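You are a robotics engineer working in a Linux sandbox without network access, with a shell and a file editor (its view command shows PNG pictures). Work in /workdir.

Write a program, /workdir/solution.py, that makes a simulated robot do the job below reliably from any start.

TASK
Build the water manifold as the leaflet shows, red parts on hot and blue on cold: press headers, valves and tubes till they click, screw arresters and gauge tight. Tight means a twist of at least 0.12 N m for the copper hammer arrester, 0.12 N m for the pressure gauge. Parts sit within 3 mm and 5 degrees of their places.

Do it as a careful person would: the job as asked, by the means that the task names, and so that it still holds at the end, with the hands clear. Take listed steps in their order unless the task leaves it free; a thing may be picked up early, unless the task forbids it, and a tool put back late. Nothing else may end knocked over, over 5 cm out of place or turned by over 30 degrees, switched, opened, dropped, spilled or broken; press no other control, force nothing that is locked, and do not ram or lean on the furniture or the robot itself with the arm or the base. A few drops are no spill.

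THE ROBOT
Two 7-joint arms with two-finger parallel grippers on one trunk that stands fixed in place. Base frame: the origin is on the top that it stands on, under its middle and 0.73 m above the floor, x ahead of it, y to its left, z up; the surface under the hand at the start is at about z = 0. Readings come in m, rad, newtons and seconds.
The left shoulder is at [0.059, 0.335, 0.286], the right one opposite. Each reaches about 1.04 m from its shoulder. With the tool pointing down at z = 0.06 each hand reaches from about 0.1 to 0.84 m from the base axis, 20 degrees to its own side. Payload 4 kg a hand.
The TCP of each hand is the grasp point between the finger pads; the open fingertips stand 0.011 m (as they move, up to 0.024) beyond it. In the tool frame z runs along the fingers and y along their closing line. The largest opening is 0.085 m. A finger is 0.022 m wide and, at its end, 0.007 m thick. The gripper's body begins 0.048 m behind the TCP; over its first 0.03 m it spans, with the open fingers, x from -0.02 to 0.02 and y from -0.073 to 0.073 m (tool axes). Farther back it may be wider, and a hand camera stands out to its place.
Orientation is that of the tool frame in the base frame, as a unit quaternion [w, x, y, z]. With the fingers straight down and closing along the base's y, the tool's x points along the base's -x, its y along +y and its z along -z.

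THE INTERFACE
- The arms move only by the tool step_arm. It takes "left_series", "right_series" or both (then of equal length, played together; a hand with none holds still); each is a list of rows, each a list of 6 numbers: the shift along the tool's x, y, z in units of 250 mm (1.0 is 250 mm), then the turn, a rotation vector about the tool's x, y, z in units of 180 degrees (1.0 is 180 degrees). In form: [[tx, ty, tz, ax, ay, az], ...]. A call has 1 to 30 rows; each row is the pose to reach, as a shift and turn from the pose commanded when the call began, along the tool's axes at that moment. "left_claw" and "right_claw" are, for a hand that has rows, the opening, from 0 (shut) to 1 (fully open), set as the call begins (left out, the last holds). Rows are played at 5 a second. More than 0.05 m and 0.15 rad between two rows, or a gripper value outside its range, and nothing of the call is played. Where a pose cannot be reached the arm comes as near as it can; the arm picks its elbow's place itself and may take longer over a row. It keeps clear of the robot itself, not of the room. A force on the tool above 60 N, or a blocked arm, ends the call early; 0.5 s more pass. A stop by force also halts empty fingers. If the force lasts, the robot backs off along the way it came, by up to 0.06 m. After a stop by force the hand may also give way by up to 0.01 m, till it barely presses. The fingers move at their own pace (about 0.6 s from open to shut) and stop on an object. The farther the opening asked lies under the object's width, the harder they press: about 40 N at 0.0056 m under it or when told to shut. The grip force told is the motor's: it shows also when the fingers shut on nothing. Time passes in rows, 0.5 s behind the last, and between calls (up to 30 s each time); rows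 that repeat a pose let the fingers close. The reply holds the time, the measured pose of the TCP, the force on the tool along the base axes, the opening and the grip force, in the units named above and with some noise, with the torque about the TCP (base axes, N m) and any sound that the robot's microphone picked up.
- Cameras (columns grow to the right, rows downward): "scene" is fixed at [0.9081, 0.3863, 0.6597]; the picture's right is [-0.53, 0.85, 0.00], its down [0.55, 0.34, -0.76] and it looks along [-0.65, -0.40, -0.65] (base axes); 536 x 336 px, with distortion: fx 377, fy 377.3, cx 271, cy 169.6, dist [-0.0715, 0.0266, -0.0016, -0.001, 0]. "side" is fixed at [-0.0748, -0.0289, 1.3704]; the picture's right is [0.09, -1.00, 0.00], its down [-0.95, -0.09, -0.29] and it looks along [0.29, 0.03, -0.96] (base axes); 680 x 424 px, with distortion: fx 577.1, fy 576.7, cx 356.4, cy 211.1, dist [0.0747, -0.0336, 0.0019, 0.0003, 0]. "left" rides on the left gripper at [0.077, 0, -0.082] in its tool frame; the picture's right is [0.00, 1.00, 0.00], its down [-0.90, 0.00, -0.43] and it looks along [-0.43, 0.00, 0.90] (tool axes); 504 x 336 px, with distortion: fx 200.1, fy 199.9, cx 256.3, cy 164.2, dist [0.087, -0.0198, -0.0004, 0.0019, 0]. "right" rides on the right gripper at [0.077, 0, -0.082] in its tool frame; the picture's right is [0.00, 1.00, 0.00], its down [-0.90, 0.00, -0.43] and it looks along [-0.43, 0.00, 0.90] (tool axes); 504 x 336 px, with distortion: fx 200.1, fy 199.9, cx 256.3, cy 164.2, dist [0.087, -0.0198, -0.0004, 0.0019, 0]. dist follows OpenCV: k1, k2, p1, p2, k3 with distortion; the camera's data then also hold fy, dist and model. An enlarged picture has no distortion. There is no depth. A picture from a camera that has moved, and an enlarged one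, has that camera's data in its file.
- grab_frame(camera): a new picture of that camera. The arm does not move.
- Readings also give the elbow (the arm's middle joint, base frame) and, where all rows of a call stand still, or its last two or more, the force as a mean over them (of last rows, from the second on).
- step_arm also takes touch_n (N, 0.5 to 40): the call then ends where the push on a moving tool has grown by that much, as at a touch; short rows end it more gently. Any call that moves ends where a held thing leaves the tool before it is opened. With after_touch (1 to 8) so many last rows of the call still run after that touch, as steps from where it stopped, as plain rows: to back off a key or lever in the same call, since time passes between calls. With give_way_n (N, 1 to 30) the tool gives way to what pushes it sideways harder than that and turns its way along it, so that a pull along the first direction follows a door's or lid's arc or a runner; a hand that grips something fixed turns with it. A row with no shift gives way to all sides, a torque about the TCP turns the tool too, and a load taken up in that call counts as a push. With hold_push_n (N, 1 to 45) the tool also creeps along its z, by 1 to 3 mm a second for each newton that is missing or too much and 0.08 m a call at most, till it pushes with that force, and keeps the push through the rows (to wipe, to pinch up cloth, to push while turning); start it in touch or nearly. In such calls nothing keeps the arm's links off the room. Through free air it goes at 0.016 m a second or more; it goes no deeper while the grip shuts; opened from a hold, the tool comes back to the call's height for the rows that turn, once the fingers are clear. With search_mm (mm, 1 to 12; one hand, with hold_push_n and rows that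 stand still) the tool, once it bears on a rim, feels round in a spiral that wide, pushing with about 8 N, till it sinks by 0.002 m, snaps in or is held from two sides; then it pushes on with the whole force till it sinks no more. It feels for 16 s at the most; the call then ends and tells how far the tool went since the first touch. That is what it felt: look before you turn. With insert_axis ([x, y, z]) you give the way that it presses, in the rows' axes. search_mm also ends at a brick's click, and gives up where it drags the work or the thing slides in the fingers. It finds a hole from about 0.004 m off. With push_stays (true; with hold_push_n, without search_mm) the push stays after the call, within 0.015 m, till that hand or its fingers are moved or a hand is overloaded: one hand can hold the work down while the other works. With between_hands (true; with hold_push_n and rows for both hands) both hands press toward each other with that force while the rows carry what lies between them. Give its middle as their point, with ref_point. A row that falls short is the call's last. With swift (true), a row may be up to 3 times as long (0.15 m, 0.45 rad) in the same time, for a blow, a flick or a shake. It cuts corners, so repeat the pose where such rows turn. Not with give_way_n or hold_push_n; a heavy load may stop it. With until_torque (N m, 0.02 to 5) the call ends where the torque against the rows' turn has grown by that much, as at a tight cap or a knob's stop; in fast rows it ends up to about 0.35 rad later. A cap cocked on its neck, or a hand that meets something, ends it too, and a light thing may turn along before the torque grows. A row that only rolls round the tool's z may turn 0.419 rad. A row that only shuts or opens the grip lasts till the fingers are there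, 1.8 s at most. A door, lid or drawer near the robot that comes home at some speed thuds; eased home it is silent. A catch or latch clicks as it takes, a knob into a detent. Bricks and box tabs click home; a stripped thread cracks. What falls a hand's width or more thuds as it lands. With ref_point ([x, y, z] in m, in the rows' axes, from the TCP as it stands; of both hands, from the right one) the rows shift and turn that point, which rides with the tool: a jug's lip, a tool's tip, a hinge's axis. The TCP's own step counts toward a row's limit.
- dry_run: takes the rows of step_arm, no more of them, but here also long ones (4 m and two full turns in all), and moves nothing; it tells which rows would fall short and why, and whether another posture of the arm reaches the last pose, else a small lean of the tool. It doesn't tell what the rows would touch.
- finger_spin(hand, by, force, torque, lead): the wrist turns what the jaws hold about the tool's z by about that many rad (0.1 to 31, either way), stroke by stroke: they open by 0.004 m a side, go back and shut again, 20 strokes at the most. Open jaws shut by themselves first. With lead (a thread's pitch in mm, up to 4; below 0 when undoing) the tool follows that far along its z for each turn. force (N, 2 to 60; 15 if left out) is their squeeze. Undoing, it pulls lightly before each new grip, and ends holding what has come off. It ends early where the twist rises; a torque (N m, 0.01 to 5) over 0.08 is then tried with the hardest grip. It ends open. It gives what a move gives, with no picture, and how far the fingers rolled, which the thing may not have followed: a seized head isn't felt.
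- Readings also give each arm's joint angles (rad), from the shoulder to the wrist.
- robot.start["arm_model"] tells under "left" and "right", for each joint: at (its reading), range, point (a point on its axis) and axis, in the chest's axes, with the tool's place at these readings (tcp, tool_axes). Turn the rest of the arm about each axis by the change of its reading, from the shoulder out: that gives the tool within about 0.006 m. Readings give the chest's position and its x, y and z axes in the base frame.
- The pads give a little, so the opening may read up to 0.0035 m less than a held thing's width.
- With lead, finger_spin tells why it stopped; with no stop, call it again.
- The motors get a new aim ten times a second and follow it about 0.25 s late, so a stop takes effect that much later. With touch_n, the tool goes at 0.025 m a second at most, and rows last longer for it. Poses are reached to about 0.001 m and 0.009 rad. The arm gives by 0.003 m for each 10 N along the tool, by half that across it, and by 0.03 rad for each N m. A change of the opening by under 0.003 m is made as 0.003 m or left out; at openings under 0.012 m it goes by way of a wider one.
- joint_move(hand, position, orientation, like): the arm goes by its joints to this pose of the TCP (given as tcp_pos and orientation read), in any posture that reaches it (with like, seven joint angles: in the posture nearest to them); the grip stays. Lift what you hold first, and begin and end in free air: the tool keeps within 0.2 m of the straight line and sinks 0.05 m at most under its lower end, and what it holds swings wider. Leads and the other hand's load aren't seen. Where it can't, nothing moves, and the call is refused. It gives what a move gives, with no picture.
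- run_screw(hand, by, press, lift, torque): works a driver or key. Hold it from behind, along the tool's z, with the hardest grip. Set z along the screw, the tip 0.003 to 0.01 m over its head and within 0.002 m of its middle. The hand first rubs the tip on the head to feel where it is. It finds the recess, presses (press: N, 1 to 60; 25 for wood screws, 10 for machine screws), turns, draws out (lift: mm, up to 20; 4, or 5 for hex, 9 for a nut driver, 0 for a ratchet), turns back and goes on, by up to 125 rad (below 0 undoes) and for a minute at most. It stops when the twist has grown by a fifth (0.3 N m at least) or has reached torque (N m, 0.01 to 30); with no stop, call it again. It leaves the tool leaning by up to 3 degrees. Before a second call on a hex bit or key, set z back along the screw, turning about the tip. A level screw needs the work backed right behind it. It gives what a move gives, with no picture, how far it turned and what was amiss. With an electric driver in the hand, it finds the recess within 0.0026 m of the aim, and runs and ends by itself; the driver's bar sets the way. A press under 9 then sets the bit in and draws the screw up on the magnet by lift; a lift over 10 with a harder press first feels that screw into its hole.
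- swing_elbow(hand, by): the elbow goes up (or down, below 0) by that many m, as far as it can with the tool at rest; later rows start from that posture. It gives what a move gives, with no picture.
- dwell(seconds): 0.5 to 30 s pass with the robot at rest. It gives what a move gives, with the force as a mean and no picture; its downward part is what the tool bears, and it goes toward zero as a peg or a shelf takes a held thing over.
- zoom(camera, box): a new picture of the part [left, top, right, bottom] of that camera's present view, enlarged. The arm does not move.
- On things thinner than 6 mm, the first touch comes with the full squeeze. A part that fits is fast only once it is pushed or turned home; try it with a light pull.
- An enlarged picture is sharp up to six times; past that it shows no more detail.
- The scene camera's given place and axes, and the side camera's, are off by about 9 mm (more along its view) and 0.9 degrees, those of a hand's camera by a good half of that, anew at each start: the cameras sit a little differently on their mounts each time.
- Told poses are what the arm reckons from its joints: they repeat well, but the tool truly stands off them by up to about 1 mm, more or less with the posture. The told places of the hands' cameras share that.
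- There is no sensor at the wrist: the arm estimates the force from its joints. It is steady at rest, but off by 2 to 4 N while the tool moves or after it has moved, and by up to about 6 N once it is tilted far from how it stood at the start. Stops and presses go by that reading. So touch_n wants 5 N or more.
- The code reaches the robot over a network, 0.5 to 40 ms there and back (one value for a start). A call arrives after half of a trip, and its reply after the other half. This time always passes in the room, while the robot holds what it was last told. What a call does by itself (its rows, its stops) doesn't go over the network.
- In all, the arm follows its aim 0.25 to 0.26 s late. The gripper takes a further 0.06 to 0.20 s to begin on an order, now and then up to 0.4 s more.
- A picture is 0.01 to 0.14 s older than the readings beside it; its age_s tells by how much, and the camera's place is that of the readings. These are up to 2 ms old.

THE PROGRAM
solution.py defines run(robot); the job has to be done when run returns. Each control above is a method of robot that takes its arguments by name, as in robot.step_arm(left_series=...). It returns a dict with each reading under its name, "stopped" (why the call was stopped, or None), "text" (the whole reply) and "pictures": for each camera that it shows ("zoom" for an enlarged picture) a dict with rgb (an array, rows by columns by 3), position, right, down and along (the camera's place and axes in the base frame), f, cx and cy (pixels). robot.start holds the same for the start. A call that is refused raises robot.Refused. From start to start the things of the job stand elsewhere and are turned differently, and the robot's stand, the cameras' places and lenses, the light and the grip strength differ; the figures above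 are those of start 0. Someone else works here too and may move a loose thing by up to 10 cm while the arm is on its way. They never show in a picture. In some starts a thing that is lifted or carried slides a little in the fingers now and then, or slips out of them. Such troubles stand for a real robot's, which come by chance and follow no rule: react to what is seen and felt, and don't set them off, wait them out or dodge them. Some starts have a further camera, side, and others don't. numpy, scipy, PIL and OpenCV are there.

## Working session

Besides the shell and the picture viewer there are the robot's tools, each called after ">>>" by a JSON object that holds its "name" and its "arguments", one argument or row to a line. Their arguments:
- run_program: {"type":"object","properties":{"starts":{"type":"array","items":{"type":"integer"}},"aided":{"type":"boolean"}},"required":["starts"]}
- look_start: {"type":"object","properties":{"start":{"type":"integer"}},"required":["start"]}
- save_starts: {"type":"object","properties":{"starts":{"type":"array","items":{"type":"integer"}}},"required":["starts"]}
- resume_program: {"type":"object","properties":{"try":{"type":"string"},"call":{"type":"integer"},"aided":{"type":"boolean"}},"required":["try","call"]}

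Start 0 reads:
clock: 0.0
left_tcp_pos: [0.4224, 0.1811, 0.2602]
left_orientation: [0.0, 0.0, 1.0, -0.001]
left_contact_force: [0.0, 0.0, 0.0]
left_moment: [0.0, 0.0, 0.0]
left_gripper_width: 0.0851
left_finger_force: 0.2
left_joint angles: [-0.159, 0.33, -0.724, 1.71, 0.232, 1.19, 2.517]
left_elbow: [0.1901, 0.3581, 0.685]
right_tcp_pos: [0.4902, -0.2339, 0.2481]
right_orientation: [0.001, -0.001, 1.0, 0.0]
right_contact_force: [0.0, 0.0, 0.0]
right_moment: [0.0, 0.0, 0.0]
right_gripper_width: 0.0851
right_finger_force: 0.0
right_joint angles: [-0.415, 0.56, -1.012, 1.578, 0.49, 1.278, 2.471]
right_elbow: [0.2569, -0.426, 0.6449]
chest position: [-0.0, 0.0001, 0.286]
chest axes: [[1.0, -0.0002, 0.0], [0.0002, 1.0, 0.0], [0.0, 0.0, 1.0]]
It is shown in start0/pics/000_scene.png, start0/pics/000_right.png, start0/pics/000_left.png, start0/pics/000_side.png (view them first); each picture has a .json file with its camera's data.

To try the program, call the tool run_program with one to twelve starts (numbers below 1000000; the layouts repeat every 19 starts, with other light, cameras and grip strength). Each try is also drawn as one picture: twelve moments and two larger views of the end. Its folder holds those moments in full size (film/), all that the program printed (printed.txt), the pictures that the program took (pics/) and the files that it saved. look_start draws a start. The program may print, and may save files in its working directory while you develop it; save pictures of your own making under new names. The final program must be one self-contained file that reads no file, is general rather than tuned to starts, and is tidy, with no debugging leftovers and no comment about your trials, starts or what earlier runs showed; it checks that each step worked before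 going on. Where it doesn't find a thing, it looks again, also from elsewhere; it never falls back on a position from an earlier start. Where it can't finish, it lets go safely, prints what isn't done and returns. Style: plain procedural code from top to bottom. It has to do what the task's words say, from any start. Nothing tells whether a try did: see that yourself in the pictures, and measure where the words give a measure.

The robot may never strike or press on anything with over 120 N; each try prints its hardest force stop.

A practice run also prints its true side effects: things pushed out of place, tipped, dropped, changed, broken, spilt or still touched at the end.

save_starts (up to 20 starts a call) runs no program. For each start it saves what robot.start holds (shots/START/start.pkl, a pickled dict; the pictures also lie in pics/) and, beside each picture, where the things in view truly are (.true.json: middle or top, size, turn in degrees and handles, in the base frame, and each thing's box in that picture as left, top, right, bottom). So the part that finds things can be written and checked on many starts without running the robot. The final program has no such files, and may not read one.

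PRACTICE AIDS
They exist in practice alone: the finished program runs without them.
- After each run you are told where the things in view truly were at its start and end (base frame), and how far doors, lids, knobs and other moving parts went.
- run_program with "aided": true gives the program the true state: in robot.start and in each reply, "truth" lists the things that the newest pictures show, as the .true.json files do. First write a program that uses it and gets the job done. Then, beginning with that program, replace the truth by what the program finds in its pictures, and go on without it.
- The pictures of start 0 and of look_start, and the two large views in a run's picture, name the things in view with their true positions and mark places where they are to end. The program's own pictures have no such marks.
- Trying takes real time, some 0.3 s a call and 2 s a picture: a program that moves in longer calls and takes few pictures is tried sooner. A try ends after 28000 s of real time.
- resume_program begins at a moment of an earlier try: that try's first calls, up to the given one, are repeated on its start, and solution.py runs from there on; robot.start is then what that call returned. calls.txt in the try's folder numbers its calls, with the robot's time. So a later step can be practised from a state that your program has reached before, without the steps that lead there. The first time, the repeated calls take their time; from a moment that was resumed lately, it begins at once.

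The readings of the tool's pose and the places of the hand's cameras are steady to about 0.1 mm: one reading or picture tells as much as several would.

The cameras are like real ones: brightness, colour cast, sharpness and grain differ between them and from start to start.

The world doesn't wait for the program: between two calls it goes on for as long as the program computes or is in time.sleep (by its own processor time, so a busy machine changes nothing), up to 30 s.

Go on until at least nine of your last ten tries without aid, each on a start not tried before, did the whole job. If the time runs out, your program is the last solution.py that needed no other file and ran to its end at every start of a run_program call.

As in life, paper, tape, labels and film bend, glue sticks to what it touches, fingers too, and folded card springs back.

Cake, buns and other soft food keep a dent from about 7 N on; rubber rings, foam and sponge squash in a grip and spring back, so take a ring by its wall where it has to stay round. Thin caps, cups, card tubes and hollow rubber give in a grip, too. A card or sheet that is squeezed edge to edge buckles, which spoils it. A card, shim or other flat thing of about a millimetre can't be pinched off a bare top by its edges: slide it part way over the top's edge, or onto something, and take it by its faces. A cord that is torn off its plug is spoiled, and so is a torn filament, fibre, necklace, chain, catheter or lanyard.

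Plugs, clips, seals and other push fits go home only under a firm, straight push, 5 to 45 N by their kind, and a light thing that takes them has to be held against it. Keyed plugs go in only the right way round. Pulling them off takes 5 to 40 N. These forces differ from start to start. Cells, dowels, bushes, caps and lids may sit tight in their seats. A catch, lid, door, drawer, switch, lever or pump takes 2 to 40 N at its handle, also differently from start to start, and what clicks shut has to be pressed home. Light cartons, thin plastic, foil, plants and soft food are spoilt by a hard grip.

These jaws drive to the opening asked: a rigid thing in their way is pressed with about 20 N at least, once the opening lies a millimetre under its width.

```bash
cd /workdir; ls -laR . | head -50; for f in start0/pics/*.json; do echo $f; cat $f; echo; done; nproc; free -g; python3 -c "import cv2, numpy, scipy; print(cv2.__version__, numpy.__version__, scipy.__version__)"
```

```text
.:
total 16
drwxr-xr-x  4 agent agent 4096 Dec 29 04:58 .
drwxr-xr-x 22 root  root  4096 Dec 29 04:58 ..
drwxr-xr-x  2 agent agent 4096 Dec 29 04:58 pics
drwxr-xr-x  3 agent agent 4096 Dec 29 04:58 start0

./pics:
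total 8
drwxr-xr-x 2 agent agent 4096 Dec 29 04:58 .
drwxr-xr-x 4 agent agent 4096 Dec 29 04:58 ..

./start0:
total 12
drwxr-xr-x 3 agent agent 4096 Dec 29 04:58 .
drwxr-xr-x 4 agent agent 4096 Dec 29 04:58 ..
drwxr-xr-x 2 agent agent 4096 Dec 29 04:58 pics

./start0/pics:
total 1304
drwxr-xr-x 2 agent agent   4096 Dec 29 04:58 .
drwxr-xr-x 3 agent agent   4096 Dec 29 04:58 ..
-rw-r--r-- 1 agent agent    271 Jan  1  1970 000_left.json
-rw-r--r-- 1 agent agent 258907 Jan  1  1970 000_left.png
-rw-r--r-- 1 agent agent    274 Jan  1  1970 000_right.json
-rw-r--r-- 1 agent agent 262261 Jan  1  1970 000_right.png
-rw-r--r-- 1 agent agent    276 Jan  1  1970 000_scene.json
-rw-r--r-- 1 agent agent 338977 Jan  1  1970 000_scene.png
-rw-r--r-- 1 agent agent    275 Jan  1  1970 000_side.json
-rw-r--r-- 1 agent agent 439379 Jan  1  1970 000_side.png
start0/pics/000_left.json
{"position": [0.346, 0.1802, 0.3423], "right": [-0.0003, 1.0, -0.0001], "down": [0.9028, 0.0004, 0.4301], "along": [0.4301, -0.0, -0.9028], "f": 200.1, "cx": 256.3, "cy": 164.2, "fy": 199.9, "dist": [0.087, -0.0198, -0.0004, 0.0019, 0], "model": "radial", "age_s": 0.082}
start0/pics/000_right.json
{"position": [0.4131, -0.2341, 0.3292], "right": [-0.0012, 1.0, 0.0008], "down": [0.9018, 0.0007, 0.4323], "along": [0.4323, 0.0013, -0.9018], "f": 200.1, "cx": 256.3, "cy": 164.2, "fy": 199.9, "dist": [0.087, -0.0198, -0.0004, 0.0019, 0], "model": "radial", "age_s": 0.099}
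start0/pics/000_scene.json
{"position": [0.9081, 0.3863, 0.6597], "right": [-0.527, 0.8498, 0.0], "down": [0.5516, 0.3421, -0.7607], "along": [-0.6465, -0.4009, -0.6491], "f": 377.0, "cx": 271.0, "cy": 169.6, "fy": 377.3, "dist": [-0.0715, 0.0266, -0.0016, -0.001, 0], "model": "radial", "age_s": 0.084}
start0/pics/000_side.json
{"position": [-0.0748, -0.0289, 1.3704], "right": [0.0889, -0.996, 0.0], "down": [-0.9523, -0.085, -0.293], "along": [0.2918, 0.0261, -0.9561], "f": 577.1, "cx": 356.4, "cy": 211.1, "fy": 576.7, "dist": [0.0747, -0.0336, 0.0019, 0.0003, 0], "model": "radial", "age_s": 0.093}
2
               total        used        free      shared  buff/cache   available
Mem:               3           0           3           0           0           3
Swap:              0           0           0
4.12.0 2.3.5 1.16.1
```

View /workdir/start0/pics/000_scene.png

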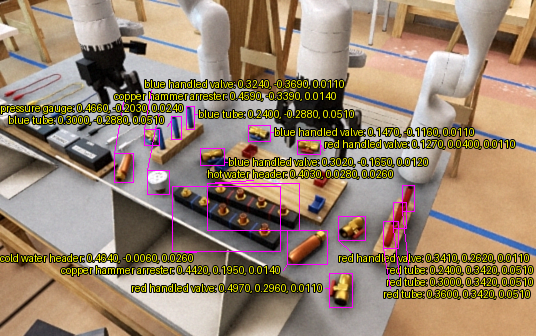

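View /workdir/start0/pics/000_side.png

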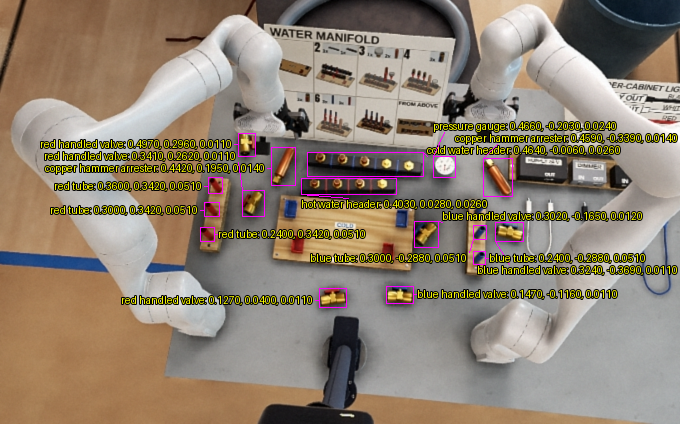

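View /workdir/start0/pics/000_left.png

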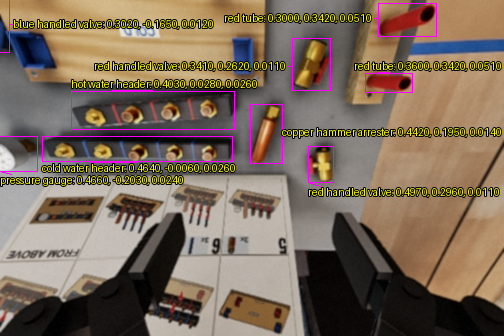

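View /workdir/start0/pics/000_right.png

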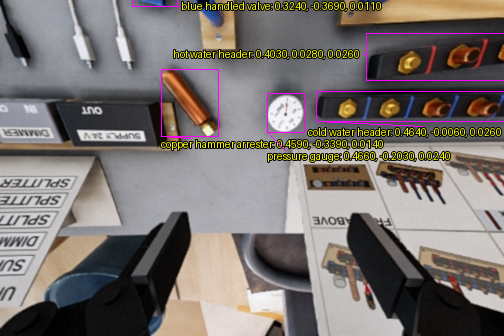

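>>> {"name": "save_starts", "arguments": {
  "starts": [0,1,2,3,4,5,6,7,8,9,10,11,12,13,14,15,16,17,18]
}}

```text
shots/0: start.pkl, pics/000_scene.true.json, pics/000_right.true.json, pics/000_left.true.json, pics/000_side.true.json
shots/1: start.pkl, pics/000_scene.true.json, pics/000_right.true.json, pics/000_left.true.json, pics/000_side.true.json
shots/2: start.pkl, pics/000_scene.true.json, pics/000_right.true.json, pics/000_left.true.json, pics/000_side.true.json
shots/3: start.pkl, pics/000_scene.true.json, pics/000_right.true.json, pics/000_left.true.json, pics/000_side.true.json
shots/4: start.pkl, pics/000_scene.true.json, pics/000_right.true.json, pics/000_left.true.json, pics/000_side.true.json
shots/5: start.pkl, pics/000_scene.true.json, pics/000_right.true.json, pics/000_left.true.json, pics/000_side.true.json
shots/6: start.pkl, pics/000_scene.true.json, pics/000_right.true.json, pics/000_left.true.json, pics/000_side.true.json
shots/7: start.pkl, pics/000_scene.true.json, pics/000_right.true.json, pics/000_left.true.json, pics/000_side.true.json
shots/8: start.pkl, pics/000_scene.true.json, pics/000_right.true.json, pics/000_left.true.json, pics/000_side.true.json
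shots/9: start.pkl, pics/000_scene.true.json, pics/000_right.true.json, pics/000_left.true.json, pics/000_side.true.json
shots/10: start.pkl, pics/000_scene.true.json, pics/000_right.true.json, pics/000_left.true.json, pics/000_side.true.json
shots/11: start.pkl, pics/000_scene.true.json, pics/000_right.true.json, pics/000_left.true.json, pics/000_side.true.json
shots/12: start.pkl, pics/000_scene.true.json, pics/000_right.true.json, pics/000_left.true.json, pics/000_side.true.json
shots/13: start.pkl, pics/000_scene.true.json, pics/000_right.true.json, pics/000_left.true.json, pics/000_side.true.json
shots/14: start.pkl, pics/000_scene.true.json, pics/000_right.true.json, pics/000_left.true.json, pics/000_side.true.json
shots/15: start.pkl, pics/000_scene.true.json, pics/000_right.true.json, pics/000_left.true.json, pics/000_side.true.json
shots/16: start.pkl, pics/000_scene.true.json, pics/000_right.true.json, pics/000_left.true.json, pics/000_side.true.json
shots/17: start.pkl, pics/000_scene.true.json, pics/000_right.true.json, pics/000_left.true.json, pics/000_side.true.json
shots/18: start.pkl, pics/000_scene.true.json, pics/000_right.true.json, pics/000_left.true.json, pics/000_side.true.json
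```

```bash
cd /workdir; cat > solution.py <<'EOF'
import numpy as np, pickle
from PIL import Image
def run(robot):
    s = robot.start
    print({k:(v if k not in ('pictures',) else list(v.keys())) for k,v in s.items()})
    for i,box in enumerate([[255,15,465,150],[260,20,360,90],[355,25,460,95],[260,75,360,145],[355,80,460,150],[265,185,425,280],[295,140,430,200]]):
        r = robot.zoom(camera='side', box=box)
        p = r['pictures']['zoom']
        print({k:(v if k!='rgb' else v.shape) for k,v in p.items()})
        print(r['text'])
EOF
```

```text
(no output)
```

>>> {"name": "run_program", "arguments": {
  "starts": [0],
  "aided": true
}}

```text
start 0: the program ran to its end; ended at 0 s after 7 calls; force stops 0; side effects: none; picture: runs/002_start0/film.png
truly, at the start (base frame, m): hot water header middle [0.403, 0.028, 0.026], turned -85.0 degrees; cold water header middle [0.464, -0.006, 0.026], turned -91.0 degrees; copper hammer arrester middle [0.442, 0.195, 0.014], turned 163.0 degrees; copper hammer arrester middle [0.459, -0.339, 0.014], turned 33.0 degrees; pressure gauge middle [0.466, -0.203, 0.024], turned -47.0 degrees; blue handled valve middle [0.147, -0.116, 0.011], turned 0.0 degrees; blue handled valve middle [0.302, -0.165, 0.012], turned 56.0 degrees; blue handled valve middle [0.324, -0.369, 0.011], turned -10.0 degrees; red handled valve middle [0.127, 0.04, 0.011], turned 13.0 degrees; red handled valve middle [0.341, 0.262, 0.011], turned 71.0 degrees; red handled valve middle [0.497, 0.296, 0.011], turned -77.0 degrees; red tube middle [0.24, 0.342, 0.051], turned -90.0 degrees; red tube middle [0.3, 0.342, 0.051], turned -90.0 degrees; red tube middle [0.36, 0.342, 0.051], turned -90.0 degrees; blue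 tube middle [0.24, -0.288, 0.051], turned -90.0 degrees; blue tube middle [0.3, -0.288, 0.051], turned -90.0 degrees
truly, at the end (base frame, m): hot water header middle [0.403, 0.028, 0.026], turned -85.0 degrees; cold water header middle [0.464, -0.006, 0.026], turned -91.0 degrees; copper hammer arrester middle [0.442, 0.195, 0.014], turned 163.0 degrees; copper hammer arrester middle [0.459, -0.339, 0.014], turned 33.0 degrees; pressure gauge middle [0.466, -0.203, 0.024], turned -47.0 degrees; blue handled valve middle [0.147, -0.116, 0.011], turned 0.0 degrees; blue handled valve middle [0.302, -0.165, 0.012], turned 56.0 degrees; blue handled valve middle [0.324, -0.369, 0.011], turned -10.0 degrees; red handled valve middle [0.127, 0.04, 0.011], turned 13.0 degrees; red handled valve middle [0.341, 0.262, 0.011], turned 71.0 degrees; red handled valve middle [0.497, 0.296, 0.011], turned -77.0 degrees; red tube middle [0.24, 0.342, 0.051], turned -90.0 degrees; red tube middle [0.3, 0.342, 0.051], turned -90.0 degrees; red tube middle [0.36, 0.342, 0.051], turned -90.0 degrees; blue tube middle [0.24, -0.288, 0.051], turned -90.0 degrees; blue tube middle [0.3, -0.288, 0.051], turned -90.0 degrees
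is': [[0.0, 0.0, 1.0], [0.4042, 0.9147, 0.0], [-0.4859, 0.2147, -0.8472], [-0.4427, 0.7754, 0.4504], [-0.7502, -0.5954, 0.2876], [-0.6219, 0.7831, -0.001], [-0.0017, 0.0, 1.0]], 'slides': [False, False, False, False, False, False, False], 'tcp': [0.4902, -0.2338, -0.0376], 'tool_axes': [[-1.0, -0.0011, -0.0017], [-0.0011, 1.0, 0.0], [0.0017, 0.0, -1.0]]}}}
{'position': array([-0.0748, -0.0289,  1.3704]), 'right': array([ 0.0889, -0.996 ,  0.    ]), 'down': array([-0.9523, -0.085 , -0.293 ]), 'along': array([ 0.2918,  0.0261, -0.9561]), 'f': 1822.8, 'cx': 328.7, 'cy': 615.9, 'age_s': 0.11, 'rgb': (423, 680, 3)}
3.16 times; it has an f, cx and cy of its own
{'position': array([-0.0748, -0.0289,  1.3704]), 'right': array([ 0.0889, -0.996 ,  0.    ]), 'down': array([-0.9523, -0.085 , -0.293 ]), 'along': array([ 0.2918,  0.0261, -0.9561]), 'f': 3519.6, 'cx': 621.8, 'cy': 1159.6, 'age_s': 0.104, 'rgb': (423, 680, 3)}
6.10 times; it has an f, cx and cy of its own
{'position': array([-0.0748, -0.0289,  1.3704]), 'right': array([ 0.0889, -0.996 ,  0.    ]), 'down': array([-0.9523, -0.085 , -0.293 ]), 'along': array([ 0.2918,  0.0261, -0.9561]), 'f': 3519.6, 'cx': 29.8, 'cy': 1129.3, 'age_s': 0.087, 'rgb': (423, 680, 3)}
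6.10 times; it has an f, cx and cy of its own
{'position': array([-0.0748, -0.0289,  1.3704]), 'right': array([ 0.0889, -0.996 ,  0.    ]), 'down': array([-0.9523, -0.085 , -0.293 ]), 'along': array([ 0.2918,  0.0261, -0.9561]), 'f': 3502.9, 'cx': 620.9, 'cy': 824.1, 'age_s': 0.104, 'rgb': (423, 680, 3)}
6.07 times; it has an f, cx and cy of its own
{'position': array([-0.0748, -0.0289,  1.3704]), 'right': array([ 0.0889, -0.996 ,  0.    ]), 'down': array([-0.9523, -0.085 , -0.293 ]), 'along': array([ 0.2918,  0.0261, -0.9561]), 'f': 3498.7, 'cx': 31.1, 'cy': 793.0, 'age_s': 0.088, 'rgb': (423, 680, 3)}
6.06 times; it has an f, cx and cy of its own
{'position': array([-0.0748, -0.0289,  1.3704]), 'right': array([ 0.0889, -0.996 ,  0.    ]), 'down': array([-0.9523, -0.085 , -0.293 ]), 'along': array([ 0.2918,  0.0261, -0.9561]), 'f': 2456.0, 'cx': 388.3, 'cy': 120.7, 'age_s': 0.104, 'rgb': (423, 680, 3)}
4.26 times; it has an f, cx and cy of its own
{'position': array([-0.0748, -0.0289,  1.3704]), 'right': array([ 0.0889, -0.996 ,  0.    ]), 'down': array([-0.9523, -0.085 , -0.293 ]), 'along': array([ 0.2918,  0.0261, -0.9561]), 'f': 2911.3, 'cx': 309.2, 'cy': 418.9, 'age_s': 0.088, 'rgb': (423, 680, 3)}
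5.04 times; it has an f, cx and cy of its own
```

```bash
cd /workdir; ls -R runs shots/0; cat runs/002_start0/printed.txt | head -c 5000; echo; cat runs/002_start0/calls.txt; cat shots/0/pics/000_side.true.json
```

```text
runs:
002_start0

runs/002_start0:
calls.txt
film
film.png
pics
printed.txt
solution.py

runs/002_start0/film:
00_0s.png
01_0s.png
02_0s.png
03_0s.png
04_0s.png
05_0s.png
06_0s.png
07_0s.png
08_0s.png
09_0s.png
10_0s.png
11_0s.png

runs/002_start0/pics:
000_left.json
000_left.png
000_right.json
000_right.png
000_scene.json
000_scene.png
000_side.json
000_side.png
001_zoom.json
001_zoom.png
002_zoom.json
002_zoom.png
003_zoom.json
003_zoom.png
004_zoom.json
004_zoom.png
005_zoom.json
005_zoom.png
006_zoom.json
006_zoom.png
007_zoom.json
007_zoom.png

shots/0:
pics
start.pkl

shots/0/pics:
000_left.json
000_left.png
000_left.true.json
000_right.json
000_right.png
000_right.true.json
000_scene.json
000_scene.png
000_scene.true.json
000_side.json
000_side.png
000_side.true.json
{'stopped': None, 'text': 'clock: 0.0\nleft_tcp_pos: [0.4224, 0.1811, 0.2602]\nleft_orientation: [0.0, 0.0, 1.0, -0.001]\nleft_contact_force: [0.0, 0.0, 0.0]\nleft_moment: [0.0, 0.0, 0.0]\nleft_gripper_width: 0.0851\nleft_finger_force: 0.2\nleft_joint angles: [-0.159, 0.33, -0.724, 1.71, 0.232, 1.19, 2.517]\nleft_elbow: [0.1901, 0.3581, 0.685]\nright_tcp_pos: [0.4902, -0.2339, 0.2481]\nright_orientation: [0.001, -0.001, 1.0, 0.0]\nright_contact_force: [0.0, 0.0, 0.0]\nright_moment: [0.0, 0.0, 0.0]\nright_gripper_width: 0.0851\nright_finger_force: 0.0\nright_joint angles: [-0.415, 0.56, -1.012, 1.578, 0.49, 1.278, 2.471]\nright_elbow: [0.2569, -0.426, 0.6449]\nchest position: [-0.0, 0.0001, 0.286]\nchest axes: [[1.0, -0.0002, 0.0], [0.0002, 1.0, 0.0], [0.0, 0.0, 1.0]]', 'clock': 0.0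, 'left_tcp_pos': [0.4224, 0.1811, 0.2602], 'left_orientation': [0.0, 0.0, 1.0, -0.001], 'left_contact_force': [0.0, 0.0, 0.0], 'left_moment': [0.0, 0.0, 0.0], 'left_gripper_width': 0.0851, 'left_finger_force': 0.2, 'left_joint angles': [-0.159, 0.33, -0.724, 1.71, 0.232, 1.19, 2.517], 'left_elbow': [0.1901, 0.3581, 0.685], 'right_tcp_pos': [0.4902, -0.2339, 0.2481], 'right_orientation': [0.001, -0.001, 1.0, 0.0], 'right_contact_force': [0.0, 0.0, 0.0], 'right_moment': [0.0, 0.0, 0.0], 'right_gripper_width': 0.0851, 'right_finger_force': 0.0, 'right_joint angles': [-0.415, 0.56, -1.012, 1.578, 0.49, 1.278, 2.471], 'right_elbow': [0.2569, -0.426, 0.6449], 'chest position': [-0.0, 0.0001, 0.286], 'chest axes': [[1.0, -0.0002, 0.0], [0.0002, 1.0, 0.0], [0.0, 0.0, 1.0]], 'truth': [{'name': 'hot water header', 'centre': [0.403, 0.028, 0.026], 'size': [0.232, 0.03, 0.051], 'yaw': -85.0, 'tilt': 0, 'foot_top_z': [0.0, 0.051]}, {'name': 'cold water header', 'centre': [0.464, -0.006, 0.026], 'size': [0.287, 0.03, 0.051], 'yaw': -91.0, 'tilt': 0, 'foot_top_z': [0.0, 0.051]}, {'name': 'copper hammer arrester', 'centre': [0.442, 0.195, 0.014], 'size': [0.027, 0.027, 0.1], 'yaw': 163.0, 'tilt': 90, 'foot_top_z': [0.0, 0.027]}, {'name': 'copper hammer arrester', 'centre': [0.459, -0.339, 0.014], 'size': [0.027, 0.027, 0.1], 'yaw': 33.0, 'tilt': 90, 'foot_top_z': [0.0, 0.027]}, {'name': 'pressure gauge', 'centre': [0.466, -0.203, 0.024], 'size': [0.049, 0.049, 0.048], 'yaw': -47.0, 'tilt': 0, 'foot_top_z': [0.0, 0.048]}, {'name': 'blue handled valve', 'centre': [0.147, -0.116, 0.011], 'size': [0.026, 0.038, 0.06], 'yaw': 0.0, 'tilt': 90, 'foot_top_z': [-0.007, 0.028]}, {'name': 'blue handled valve', 'centre': [0.302, -0.165, 0.012], 'size': [0.026, 0.038, 0.06], 'yaw': 56.0, 'tilt': 90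, 'foot_top_z': [-0.004, 0.027]}, {'name': 'blue handled valve', 'centre': [0.324, -0.369, 0.011], 'size': [0.026, 0.038, 0.06], 'yaw': -10.0, 'tilt': 90, 'foot_top_z': [-0.007, 0.028]}, {'name': 'red handled valve', 'centre': [0.127, 0.04, 0.011], 'size': [0.026, 0.038, 0.06], 'yaw': 13.0, 'tilt': 90, 'foot_top_z': [-0.007, 0.028]}, {'name': 'red handled valve', 'centre': [0.341, 0.262, 0.011], 'size': [0.026, 0.038, 0.06], 'yaw': 71.0, 'tilt': 90, 'foot_top_z': [-0.007, 0.028]}, {'name': 'red handled valve', 'centre': [0.497, 0.296, 0.011], 'size': [0.026, 0.038, 0.06], 'yaw': -77.0, 'tilt': 90, 'foot_top_z': [-0.007, 0.028]}, {'name': 'red tube', 'centre': [0.24, 0.342, 0.051], 'size': [0.016, 0.016, 0.09], 'yaw': -90.0, 'tilt': 0, 'foot_top_z': [0.006, 0.096]}, {'name': 'red tube', 'centre': [0.3, 0.342, 0.051], 'size': [0.016, 0.016, 0.09], 'yaw': -90.0, 'tilt': 0, 'foot_top_z': [0.006, 0.096]}, {'name': 'red tube', 'centre': [0.36, 0.342, 0.051], 'size': [0.016, 0.016, 0.09], 'yaw': -90.0, 'tilt': 0, 'foot_top_z': [0.006, 0.096]}, {'name': 'blue tube', 'centre': [0.24, -0.288, 0.051], 'size': [0.016, 0.016, 0.09], 'yaw': -90.0, 'tilt': 0, 'foot_top_z': [0.006, 0.096]}, {'name': 'blue tube', 'centre': [0.3, -0.288, 0.051], 'size': [0.016, 0.016, 0.09], 'yaw': -90.0, 'tilt': 0, 'foot_top_z': [0.006, 0.096]}], 'pictures': ['scene', 'right', 'left', 'side'], 'arm_model': {'left': {'at': [-0.15952, 0.33022, -0.72414, 1.71025, 0.23195, 1.18979, 2.51659], 'range': [[-3.05433, 3.05433], [-2.19911, 2.19911], [-3.05433, 3.05433], [0.03491, 2.53073], [-3.05433, 3.05433], [-2.04204, 2.04204], [-3.05433, 3.05433]], 'point': [[0.06, 0.33, -0.1283], [0.0591, 0.3353, 0.0], [0.1255, 0.3524, 0.199], [0.1896, 0.3579, 0.3994], [0.3433, 0.2393, 0.3233], [0.4229, 0.1816, 0.2839], [0.4227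, 0.1812, 0.1164]], 'axis': [[0.0, 0.0, -1.0], [-0.1588, 0.9873, 0.0], [0.3201, 0.0515, 0.946], [0.4998, 0.8391, -0.2148], [0.7525, -0.5435, -0.3719], [0.585, 0.811, -0.0014], [-0.0008, -0.0011, -1.0]], 'slides': [False, False, False, False, False, False, False], 'tcp': [0.4226, 0.1811, -0.0256], 'tool_axes': [[-1.0, -0.0001, 0.0008], [-0.0001, 1.0, -0.0011], [-0.0008, -0.0011, -1.0]]}, 'right': {'at': [-0.41609, 0.56008, -1.01194, 1.57778, 0.49061, 1.27776, 2.47156], 'range': [[-3.05433, 3.05433], [-2.19911, 2.19911], [-3.05433, 3.05433], [0.03491, 2.53073], [-3.05433, 3.05433], [-2.04204, 2.04204
1 0.1 s zoom
2 0.1 s zoom
3 0.2 s zoom
4 0.2 s zoom
5 0.3 s zoom
6 0.3 s zoom
7 0.4 s zoom
{"time_s": 0.0, "things": [{"name": "hot water header", "centre": [0.403, 0.028, 0.026], "size": [0.232, 0.03, 0.051], "yaw": -85.0, "tilt": 0, "foot_top_z": [0.0, 0.051], "box": [301, 178, 396, 194]}, {"name": "cold water header", "centre": [0.464, -0.006, 0.026], "size": [0.287, 0.03, 0.051], "yaw": -91.0, "tilt": 0, "foot_top_z": [0.0, 0.051], "box": [307, 152, 423, 176]}, {"name": "copper hammer arrester", "centre": [0.442, 0.195, 0.014], "size": [0.027, 0.027, 0.1], "yaw": 163.0, "tilt": 90, "foot_top_z": [0.0, 0.027], "box": [271, 147, 295, 185]}, {"name": "copper hammer arrester", "centre": [0.459, -0.339, 0.014], "size": [0.027, 0.027, 0.1], "yaw": 33.0, "tilt": 90, "foot_top_z": [0.0, 0.027], "box": [483, 158, 512, 196]}, {"name": "pressure gauge", "centre": [0.466, -0.203, 0.024], "size": [0.049, 0.049, 0.048], "yaw": -47.0, "tilt": 0, "foot_top_z": [0.0, 0.048], "box": [433, 156, 455, 177]}, {"name": "blue handled valve", "centre": [0.147, -0.116, 0.011], "size": [0.026, 0.038, 0.06], "yaw": 0.0, "tilt": 90, "foot_top_z": [-0.007, 0.028], "box": [386, 286, 413, 303]}, {"name":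 "blue handled valve", "centre": [0.302, -0.165, 0.012], "size": [0.026, 0.038, 0.06], "yaw": 56.0, "tilt": 90, "foot_top_z": [-0.004, 0.027], "box": [414, 221, 438, 247]}, {"name": "blue handled valve", "centre": [0.324, -0.369, 0.011], "size": [0.026, 0.038, 0.06], "yaw": -10.0, "tilt": 90, "foot_top_z": [-0.007, 0.028], "box": [495, 222, 523, 241]}, {"name": "red handled valve", "centre": [0.127, 0.04, 0.011], "size": [0.026, 0.038, 0.06], "yaw": 13.0, "tilt": 90, "foot_top_z": [-0.007, 0.028], "box": [319, 288, 346, 307]}, {"name": "red handled valve", "centre": [0.341, 0.262, 0.011], "size": [0.026, 0.038, 0.06], "yaw": 71.0, "tilt": 90, "foot_top_z": [-0.007, 0.028], "box": [242, 190, 264, 216]}, {"name": "red handled valve", "centre": [0.497, 0.296, 0.011], "size": [0.026, 0.038, 0.06], "yaw": -77.0, "tilt": 90, "foot_top_z": [-0.007, 0.028], "box": [238, 133, 255, 156]}, {"name": "red tube", "centre": [0.24, 0.342, 0.051], "size": [0.016, 0.016, 0.09], "yaw": -90.0, "tilt": 0, "foot_top_z": [0.006, 0.096], "box": [200, 227, 214, 241]}, {"name": "red tube", "centre": [0.3, 0.342, 0.051], "size": [0.016, 0.016, 0.09], "yaw": -90.0, "tilt": 0, "foot_top_z": [0.006, 0.096], "box": [204, 202, 219, 216]}, {"name": "red tube", "centre": [0.36, 0.342, 0.051], "size": [0.016, 0.016, 0.09], "yaw": -90.0, "tilt": 0, "foot_top_z": [0.006, 0.096], "box": [208, 177, 222, 193]}, {"name": "blue tube", "centre": [0.24, -0.288, 0.051], "size": [0.016, 0.016, 0.09], "yaw": -90.0, "tilt": 0, "foot_top_z": [0.006, 0.096], "box": [473, 251, 485, 264]}, {"name": "blue tube", "centre": [0.3, -0.288, 0.051], "size": [0.016, 0.016, 0.09], "yaw": -90.0, "tilt": 0, "foot_top_z": [0.006, 0.096], "box": [473, 225, 486, 239]}]}
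```

View /workdir/runs/002_start0/pics/001_zoom.png

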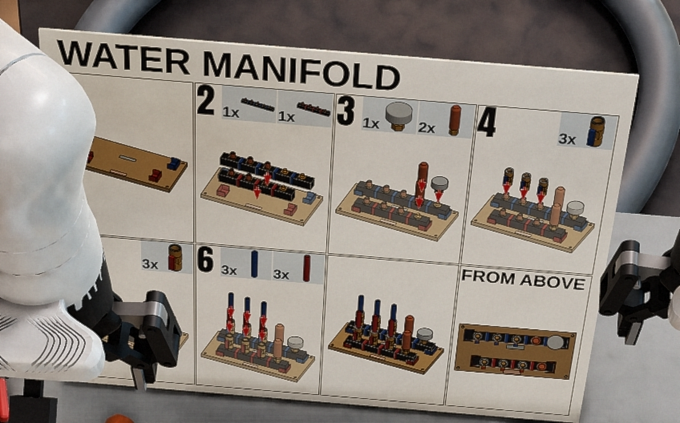

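```bash
cd /workdir; mkdir -p tmp; cat > tile.py <<'EOF'
import sys, cv2, numpy as np
def tile(files, out, cols=2, scale=1.0, label=True):
    ims=[cv2.imread(f) if isinstance(f,str) else f for f in files]
    ims=[cv2.resize(i,None,fx=scale,fy=scale,interpolation=cv2.INTER_CUBIC if scale>1 else cv2.INTER_AREA) for i in ims]
    h=max(i.shape[0] for i in ims); w=max(i.shape[1] for i in ims)
    rows=(len(ims)+cols-1)//cols
    o=np.zeros((rows*h,cols*w,3),np.uint8)
    for k,i in enumerate(ims):
        r,c=divmod(k,cols); o[r*h:r*h+i.shape[0],c*w:c*w+i.shape[1]]=i
        if label and isinstance(files[k],str):
            t=files[k].split('/'); t=(t[-3][-9:]+' ' if len(t)>2 else '')+t[-1][:-4]
            cv2.putText(o,t,(c*w+3,r*h+12),0,0.42,(0,255,0),1)
    cv2.imwrite(out,o)
if __name__=='__main__':
    tile(sys.argv[4:],sys.argv[1],int(sys.argv[2]),float(sys.argv[3]))
EOF
python3 tile.py tmp/a.png 2 1 runs/002_start0/pics/00[2-7]_zoom.png
```

```text
(no output)
```

View /workdir/tmp/a.png

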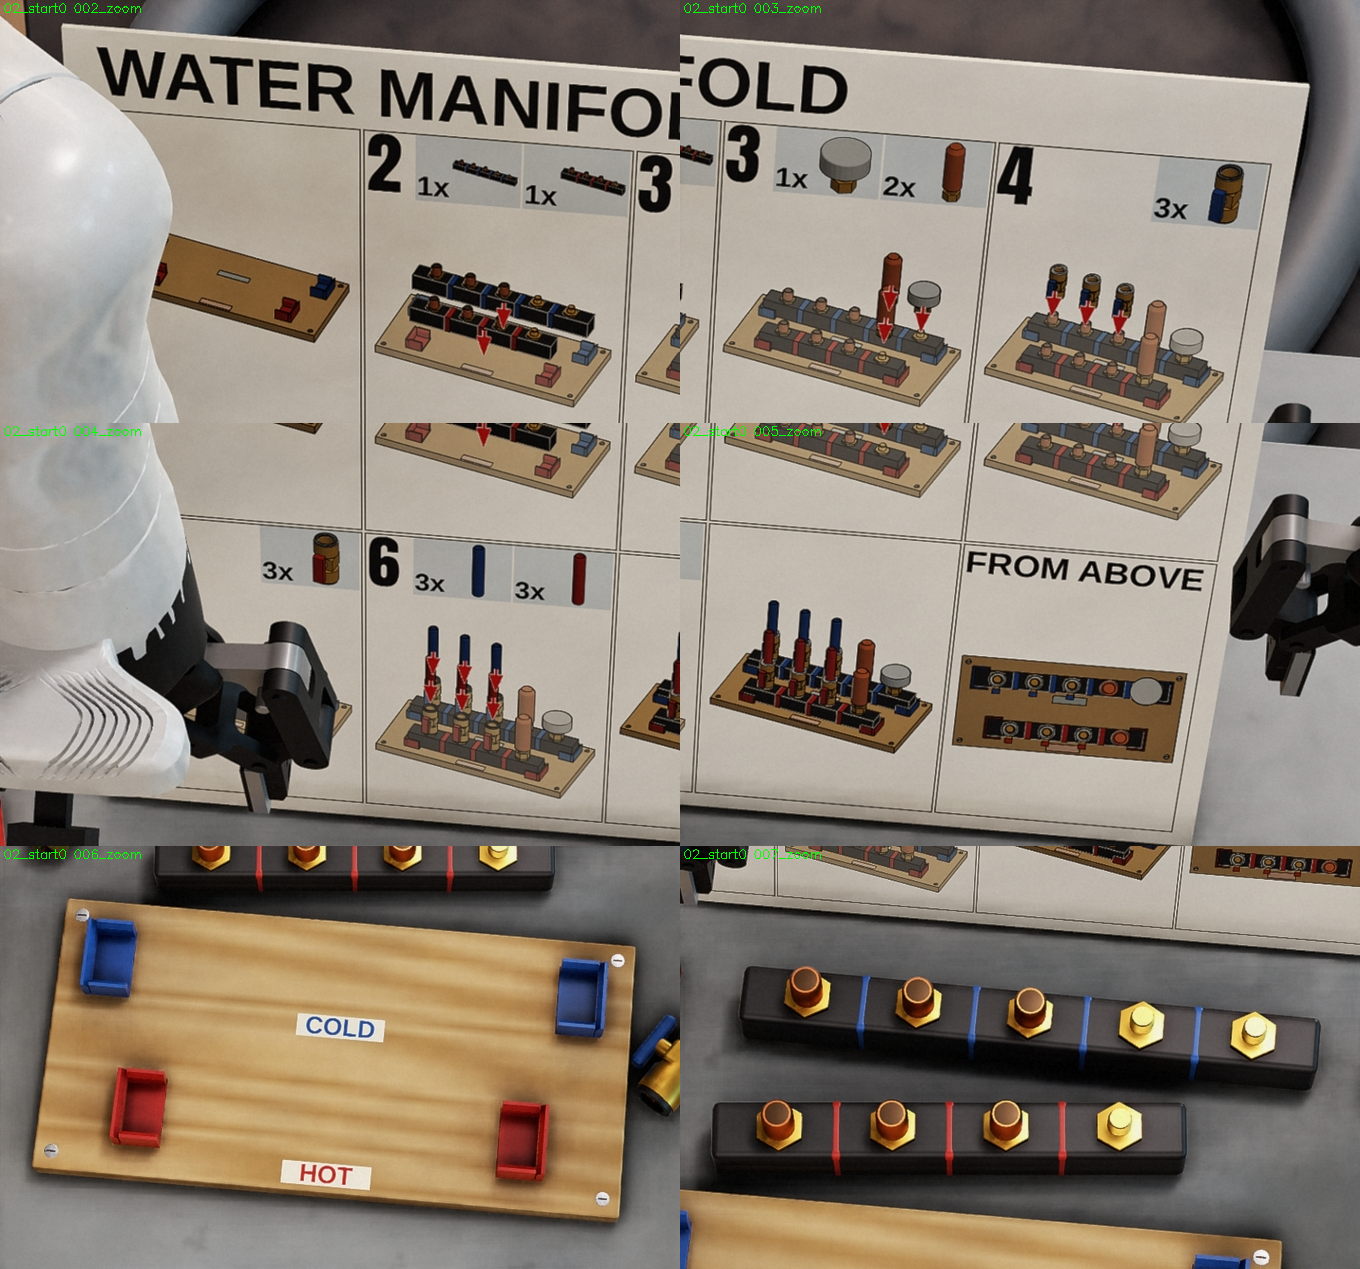

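```bash
cd /workdir; ls shots/*/pics/000_side.png | wc -l; python3 - <<'EOF'
import pickle, json, numpy as np
for s in range(19):
    d=pickle.load(open(f'shots/{s}/start.pkl','rb'))
    print('---',s, list(d['pictures'].keys()), d['left_tcp_pos'], d['right_tcp_pos'], d['chest position'])
    for c,p in d['pictures'].items():
        if c in('scene','side'): print('  ',c,p['rgb'].shape,p['position'],p['along'],p['f'])
    p=d['pictures']['left']; print('   left',p['rgb'].shape,p['f'],p['cx'],p['cy'],p.get('dist'),p.get('model'), p['position']-np.array(d['left_tcp_pos']), p['along'])
EOF
python3 tile.py tmp/a.png 3 0.75 shots/{1,2,3,4,5,6,7,8,9}/pics/000_side.png;  python3 tile.py tmp/b.png 3 0.75 shots/{10,11,12,13,14,15,16,17,18}/pics/000_side.png
```

```text
19
--- 0 ['scene', 'right', 'left', 'side'] [0.4224, 0.1811, 0.2602] [0.4902, -0.2339, 0.2481] [-0.0, 0.0001, 0.286]
   scene (336, 536, 3) [0.9081 0.3863 0.6597] [-0.6465 -0.4009 -0.6491] 377.0
   side (424, 680, 3) [-0.0748 -0.0289  1.3704] [ 0.2918  0.0261 -0.9561] 577.1
   left (336, 504, 3) 200.1 256.3 164.2 [ 0.087  -0.0198 -0.0004  0.0019  0.    ] radial [-0.0764 -0.0009  0.0821] [ 0.4301 -0.     -0.9028]
--- 1 ['scene', 'right', 'left', 'side'] [0.4512, 0.0897, 0.308] [0.4666, -0.2786, 0.2945] [-0.0, -0.0001, 0.2859]
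   scene (336, 536, 3) [0.9659 0.0392 0.6916] [-0.7799 -0.0412 -0.6246] 413.2
   side (424, 680, 3) [ 0.0606 -0.2921  1.0307] [ 0.1826  0.3391 -0.9229] 434.5
   left (336, 504, 3) 200.1 256.3 164.2 [ 0.087  -0.0198 -0.0004  0.0019  0.    ] radial [-0.0777  0.0007  0.0816] [ 4.314e-01 -9.000e-04 -9.021e-01]
--- 2 ['scene', 'right', 'left', 'side'] [0.5163, 0.1713, 0.2574] [0.4869, -0.2423, 0.2752] [0.0, 0.0002, 0.2858]
   scene (336, 536, 3) [ 0.3792 -0.8381  0.6835] [-0.0199  0.789  -0.614 ] 321.8
   side (424, 680, 3) [-0.0058 -0.1055  1.0919] [ 0.2871  0.0926 -0.9534] 546.0
   left (336, 504, 3) 200.1 256.3 164.2 [ 0.087  -0.0198 -0.0004  0.0019  0.    ] radial [-0.0778 -0.0007  0.0817] [ 0.4305  0.0017 -0.9027]
--- 3 ['scene', 'right', 'left', 'side'] [0.4754, 0.2637, 0.2658] [0.4347, -0.1528, 0.3366] [0.0001, 0.0001, 0.2858]
   scene (336, 536, 3) [ 0.2358 -0.7794  0.6425] [ 0.0895  0.8025 -0.5899] 322.2
   side (424, 680, 3) [-0.6833  1.0891  1.0167] [ 0.5987 -0.6099 -0.5192] 577.1
   left (336, 504, 3) 200.1 256.3 164.2 [ 0.087  -0.0198 -0.0004  0.0019  0.    ] radial [-0.078  0.     0.082] [ 0.4303  0.0011 -0.9027]
--- 4 ['scene', 'right', 'left', 'side'] [0.4395, 0.1348, 0.3462] [0.4788, -0.2572, 0.3183] [-0.0001, -0.0, 0.286]
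   scene (336, 536, 3) [0.9627 0.1919 0.7779] [-0.6258 -0.1953 -0.7551] 357.6
   side (424, 680, 3) [0.0678 0.0627 1.106 ] [ 0.1681 -0.0362 -0.9851] 418.2
   left (336, 504, 3) 200.1 256.3 164.2 [ 0.087  -0.0198 -0.0004  0.0019  0.    ] radial [-0.0778 -0.0001  0.0819] [ 4.307e-01  9.000e-04 -9.024e-01]
--- 5 ['scene', 'right', 'left', 'side'] [0.478, 0.2584, 0.3094] [0.44, -0.1328, 0.3446] [-0.0001, 0.0, 0.2859]
   scene (336, 536, 3) [-0.7397  1.4105  1.4131] [ 0.4758 -0.6448 -0.5982] 417.2
   side (424, 680, 3) [ 0.1028 -0.1525  1.0159] [ 0.2021  0.1954 -0.9597] 421.3
   left (336, 504, 3) 200.1 256.3 164.2 [ 0.087  -0.0198 -0.0004  0.0019  0.    ] radial [-0.0758  0.0006  0.0817] [ 4.290e-01  3.000e-04 -9.033e-01]
--- 6 ['scene', 'right', 'left', 'side'] [0.4314, 0.1592, 0.251] [0.4318, -0.1591, 0.2578] [-0.0002, -0.0, 0.2859]
   scene (336, 536, 3) [-0.1043 -0.3283  0.9154] [ 0.463   0.3701 -0.8054] 417.2
   side (424, 680, 3) [-0.893   1.221   1.5625] [ 0.5394 -0.5203 -0.6621] 577.1
   left (336, 504, 3) 200.1 256.3 164.2 [ 0.087  -0.0198 -0.0004  0.0019  0.    ] radial [-0.0778  0.0005  0.0818] [ 4.310e-01 -4.000e-04 -9.024e-01]
--- 7 ['scene', 'right', 'left', 'side'] [0.4425, 0.1256, 0.2538] [0.4898, -0.2359, 0.251] [-0.0001, -0.0, 0.2859]
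   scene (336, 536, 3) [0.9775 0.33   0.6472] [-0.6992 -0.3061 -0.646 ] 376.3
   side (424, 680, 3) [ 0.0094 -0.0385  1.0343] [ 0.2791  0.0402 -0.9594] 577.1
   left (336, 504, 3) 200.1 256.3 164.2 [ 0.087  -0.0198 -0.0004  0.0019  0.    ] radial [-0.077   0.0012  0.0819] [ 4.310e-01  1.000e-04 -9.024e-01]
--- 8 ['scene', 'right', 'left', 'side'] [0.4228, 0.1827, 0.3531] [0.4904, -0.2342, 0.3225] [0.0001, -0.0002, 0.2858]
   scene (336, 536, 3) [0.1474 0.7138 0.6968] [ 0.2692 -0.7163 -0.6437] 347.3
   side (424, 680, 3) [ 0.0164 -0.0243  1.0377] [ 0.2928  0.0552 -0.9546] 577.1
   left (336, 504, 3) 200.1 256.3 164.2 [ 0.087  -0.0198 -0.0004  0.0019  0.    ] radial [-0.0764 -0.0003  0.0818] [ 4.288e-01  3.000e-04 -9.034e-01]
--- 9 ['scene', 'right', 'left', 'side'] [0.4238, 0.1769, 0.2703] [0.5265, -0.256, 0.2705] [0.0001, -0.0, 0.2859]
   scene (336, 536, 3) [-0.5629  0.8058  1.3947] [ 0.497  -0.4543 -0.7393] 417.2
   side (424, 680, 3) [0.0865 0.0163 1.0823] [ 0.1477  0.0312 -0.9885] 495.2
   left (336, 504, 3) 200.1 256.3 164.2 [ 0.087  -0.0198 -0.0004  0.0019  0.    ] radial [-0.0775 -0.0005  0.0817] [ 4.306e-01  2.000e-04 -9.026e-01]
--- 10 ['scene', 'right', 'left', 'side'] [0.4279, 0.1672, 0.3439] [0.47, -0.2742, 0.3096] [0.0, -0.0001, 0.2859]
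   scene (336, 536, 3) [0.8218 0.0864 0.9249] [-0.5801 -0.0887 -0.8097] 324.8
   side (424, 680, 3) [-0.0941 -0.2431  1.0836] [ 0.2839  0.1516 -0.9468] 383.4
   left (336, 504, 3) 200.1 256.3 164.2 [ 0.087  -0.0198 -0.0004  0.0019  0.    ] radial [-0.0762  0.0009  0.082 ] [ 0.43    0.0012 -0.9028]
--- 11 ['scene', 'right', 'left', 'side'] [0.4183, 0.1914, 0.274] [0.4054, -0.2171, 0.2896] [-0.0002, -0.0, 0.2861]
   scene (336, 536, 3) [ 0.129  -1.0524  0.868 ] [ 0.1565  0.7838 -0.601 ] 417.2
   side (424, 680, 3) [0.0438 0.7666 0.5185] [ 0.2883 -0.833  -0.4722] 553.2
   left (336, 504, 3) 200.1 256.3 164.2 [ 0.087  -0.0198 -0.0004  0.0019  0.    ] radial [-0.076  -0.0005  0.0818] [ 4.321e-01 -7.000e-04 -9.019e-01]
--- 12 ['scene', 'right', 'left', 'side'] [0.434, 0.4524, 0.266] [0.3735, 0.0429, 0.3211] [0.0001, 0.0, 0.2856]
   scene (336, 536, 3) [-0.1885 -0.3576  0.7103] [ 0.517   0.5495 -0.6563] 366.8
   side (424, 680, 3) [0.4211 0.164  1.4239] [-0.1055  0.053  -0.993 ] 558.1
   left (336, 504, 3) 200.1 256.3 164.2 [ 0.087  -0.0198 -0.0004  0.0019  0.    ] radial [-0.0777 -0.0002  0.0818] [ 4.318e-01 -4.000e-04 -9.020e-01]
--- 13 ['scene', 'right', 'left', 'side'] [0.4185, 0.4967, 0.2894] [0.3753, 0.0256, 0.257] [-0.0, 0.0002, 0.2858]
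   scene (336, 536, 3) [-0.2656 -0.4191  0.6818] [ 0.5315  0.6016 -0.5963] 363.9
   side (424, 680, 3) [0.0348 0.0568 1.0752] [ 0.2182  0.1821 -0.9588] 467.9
   left (336, 504, 3) 200.1 256.3 164.2 [ 0.087  -0.0198 -0.0004  0.0019  0.    ] radial [-0.078  -0.0006  0.082 ] [ 4.311e-01  4.000e-04 -9.023e-01]
--- 14 ['scene', 'right', 'left', 'side'] [0.4265, 0.1711, 0.294] [0.4143, -0.199, 0.3336] [-0.0001, 0.0, 0.2859]
   scene (336, 536, 3) [1.448  0.1887 1.4018] [-0.6698 -0.1138 -0.7337] 417.2
   side (424, 680, 3) [-0.0123 -0.0388  1.0328] [ 0.3072  0.0573 -0.9499] 577.1
   left (336, 504, 3) 200.1 256.3 164.2 [ 0.087  -0.0198 -0.0004  0.0019  0.    ] radial [-0.0764  0.0015  0.0817] [ 0.4313 -0.0023 -0.9022]
--- 15 ['scene', 'right', 'left', 'side'] [0.1683, 0.6624, 0.3382] [0.4529, 0.0807, 0.3046] [0.0001, -0.0001, 0.2858]
   scene (336, 536, 3) [0.9041 0.5921 0.7435] [-0.6841 -0.2174 -0.6963] 375.1
   side (424, 680, 3) [0.0892 0.2798 1.0685] [ 0.1508  0.1586 -0.9758] 453.5
   left (336, 504, 3) 200.1 256.3 164.2 [ 0.087  -0.0198 -0.0004  0.0019  0.    ] radial [-0.0778 -0.0004  0.0816] [ 4.309e-01 -8.000e-04 -9.024e-01]
--- 16 ['scene', 'right', 'left', 'side'] [0.535, 0.2806, 0.2684] [0.3647, -0.0935, 0.3495] [0.0001, -0.0001, 0.2859]
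   scene (336, 536, 3) [ 0.7887 -0.2686  0.7898] [-0.5292  0.3568 -0.7698] 301.7
   side (424, 680, 3) [-0.0166  0.0522  1.0364] [ 0.2972  0.0508 -0.9535] 473.4
   left (336, 504, 3) 200.1 256.3 164.2 [ 0.087  -0.0198 -0.0004  0.0019  0.    ] radial [-0.0779  0.0005  0.0817] [ 4.288e-01  6.000e-04 -9.034e-01]
--- 17 ['scene', 'right', 'left', 'side'] [0.4235, 0.1799, 0.2938] [0.4827, -0.2497, 0.3206] [0.0001, 0.0001, 0.2858]
   scene (336, 536, 3) [-0.5635  1.1182  1.2674] [ 0.4566 -0.6271 -0.631 ] 417.2
   side (424, 680, 3) [-0.072   0.1204  1.1278] [ 0.2635 -0.014  -0.9645] 340.5
   left (336, 504, 3) 200.1 256.3 164.2 [ 0.087  -0.0198 -0.0004  0.0019  0.    ] radial [-0.0777  0.001   0.0818] [ 4.298e-01 -5.000e-04 -9.029e-01]
--- 18 ['scene', 'right', 'left', 'side'] [0.4171, 0.5475, 0.3151] [0.3728, 0.0547, 0.3011] [0.0, -0.0001, 0.2858]
   scene (336, 536, 3) [0.0783 1.1579 0.6339] [ 0.1734 -0.8045 -0.568 ] 374.2
   side (424, 680, 3) [0.1605 0.7075 1.0309] [ 0.0353 -0.2888 -0.9567] 470.7
   left (336, 504, 3) 200.1 256.3 164.2 [ 0.087  -0.0198 -0.0004  0.0019  0.    ] radial [-0.0772 -0.0006  0.0819] [ 0.4295  0.0017 -0.9031]
```

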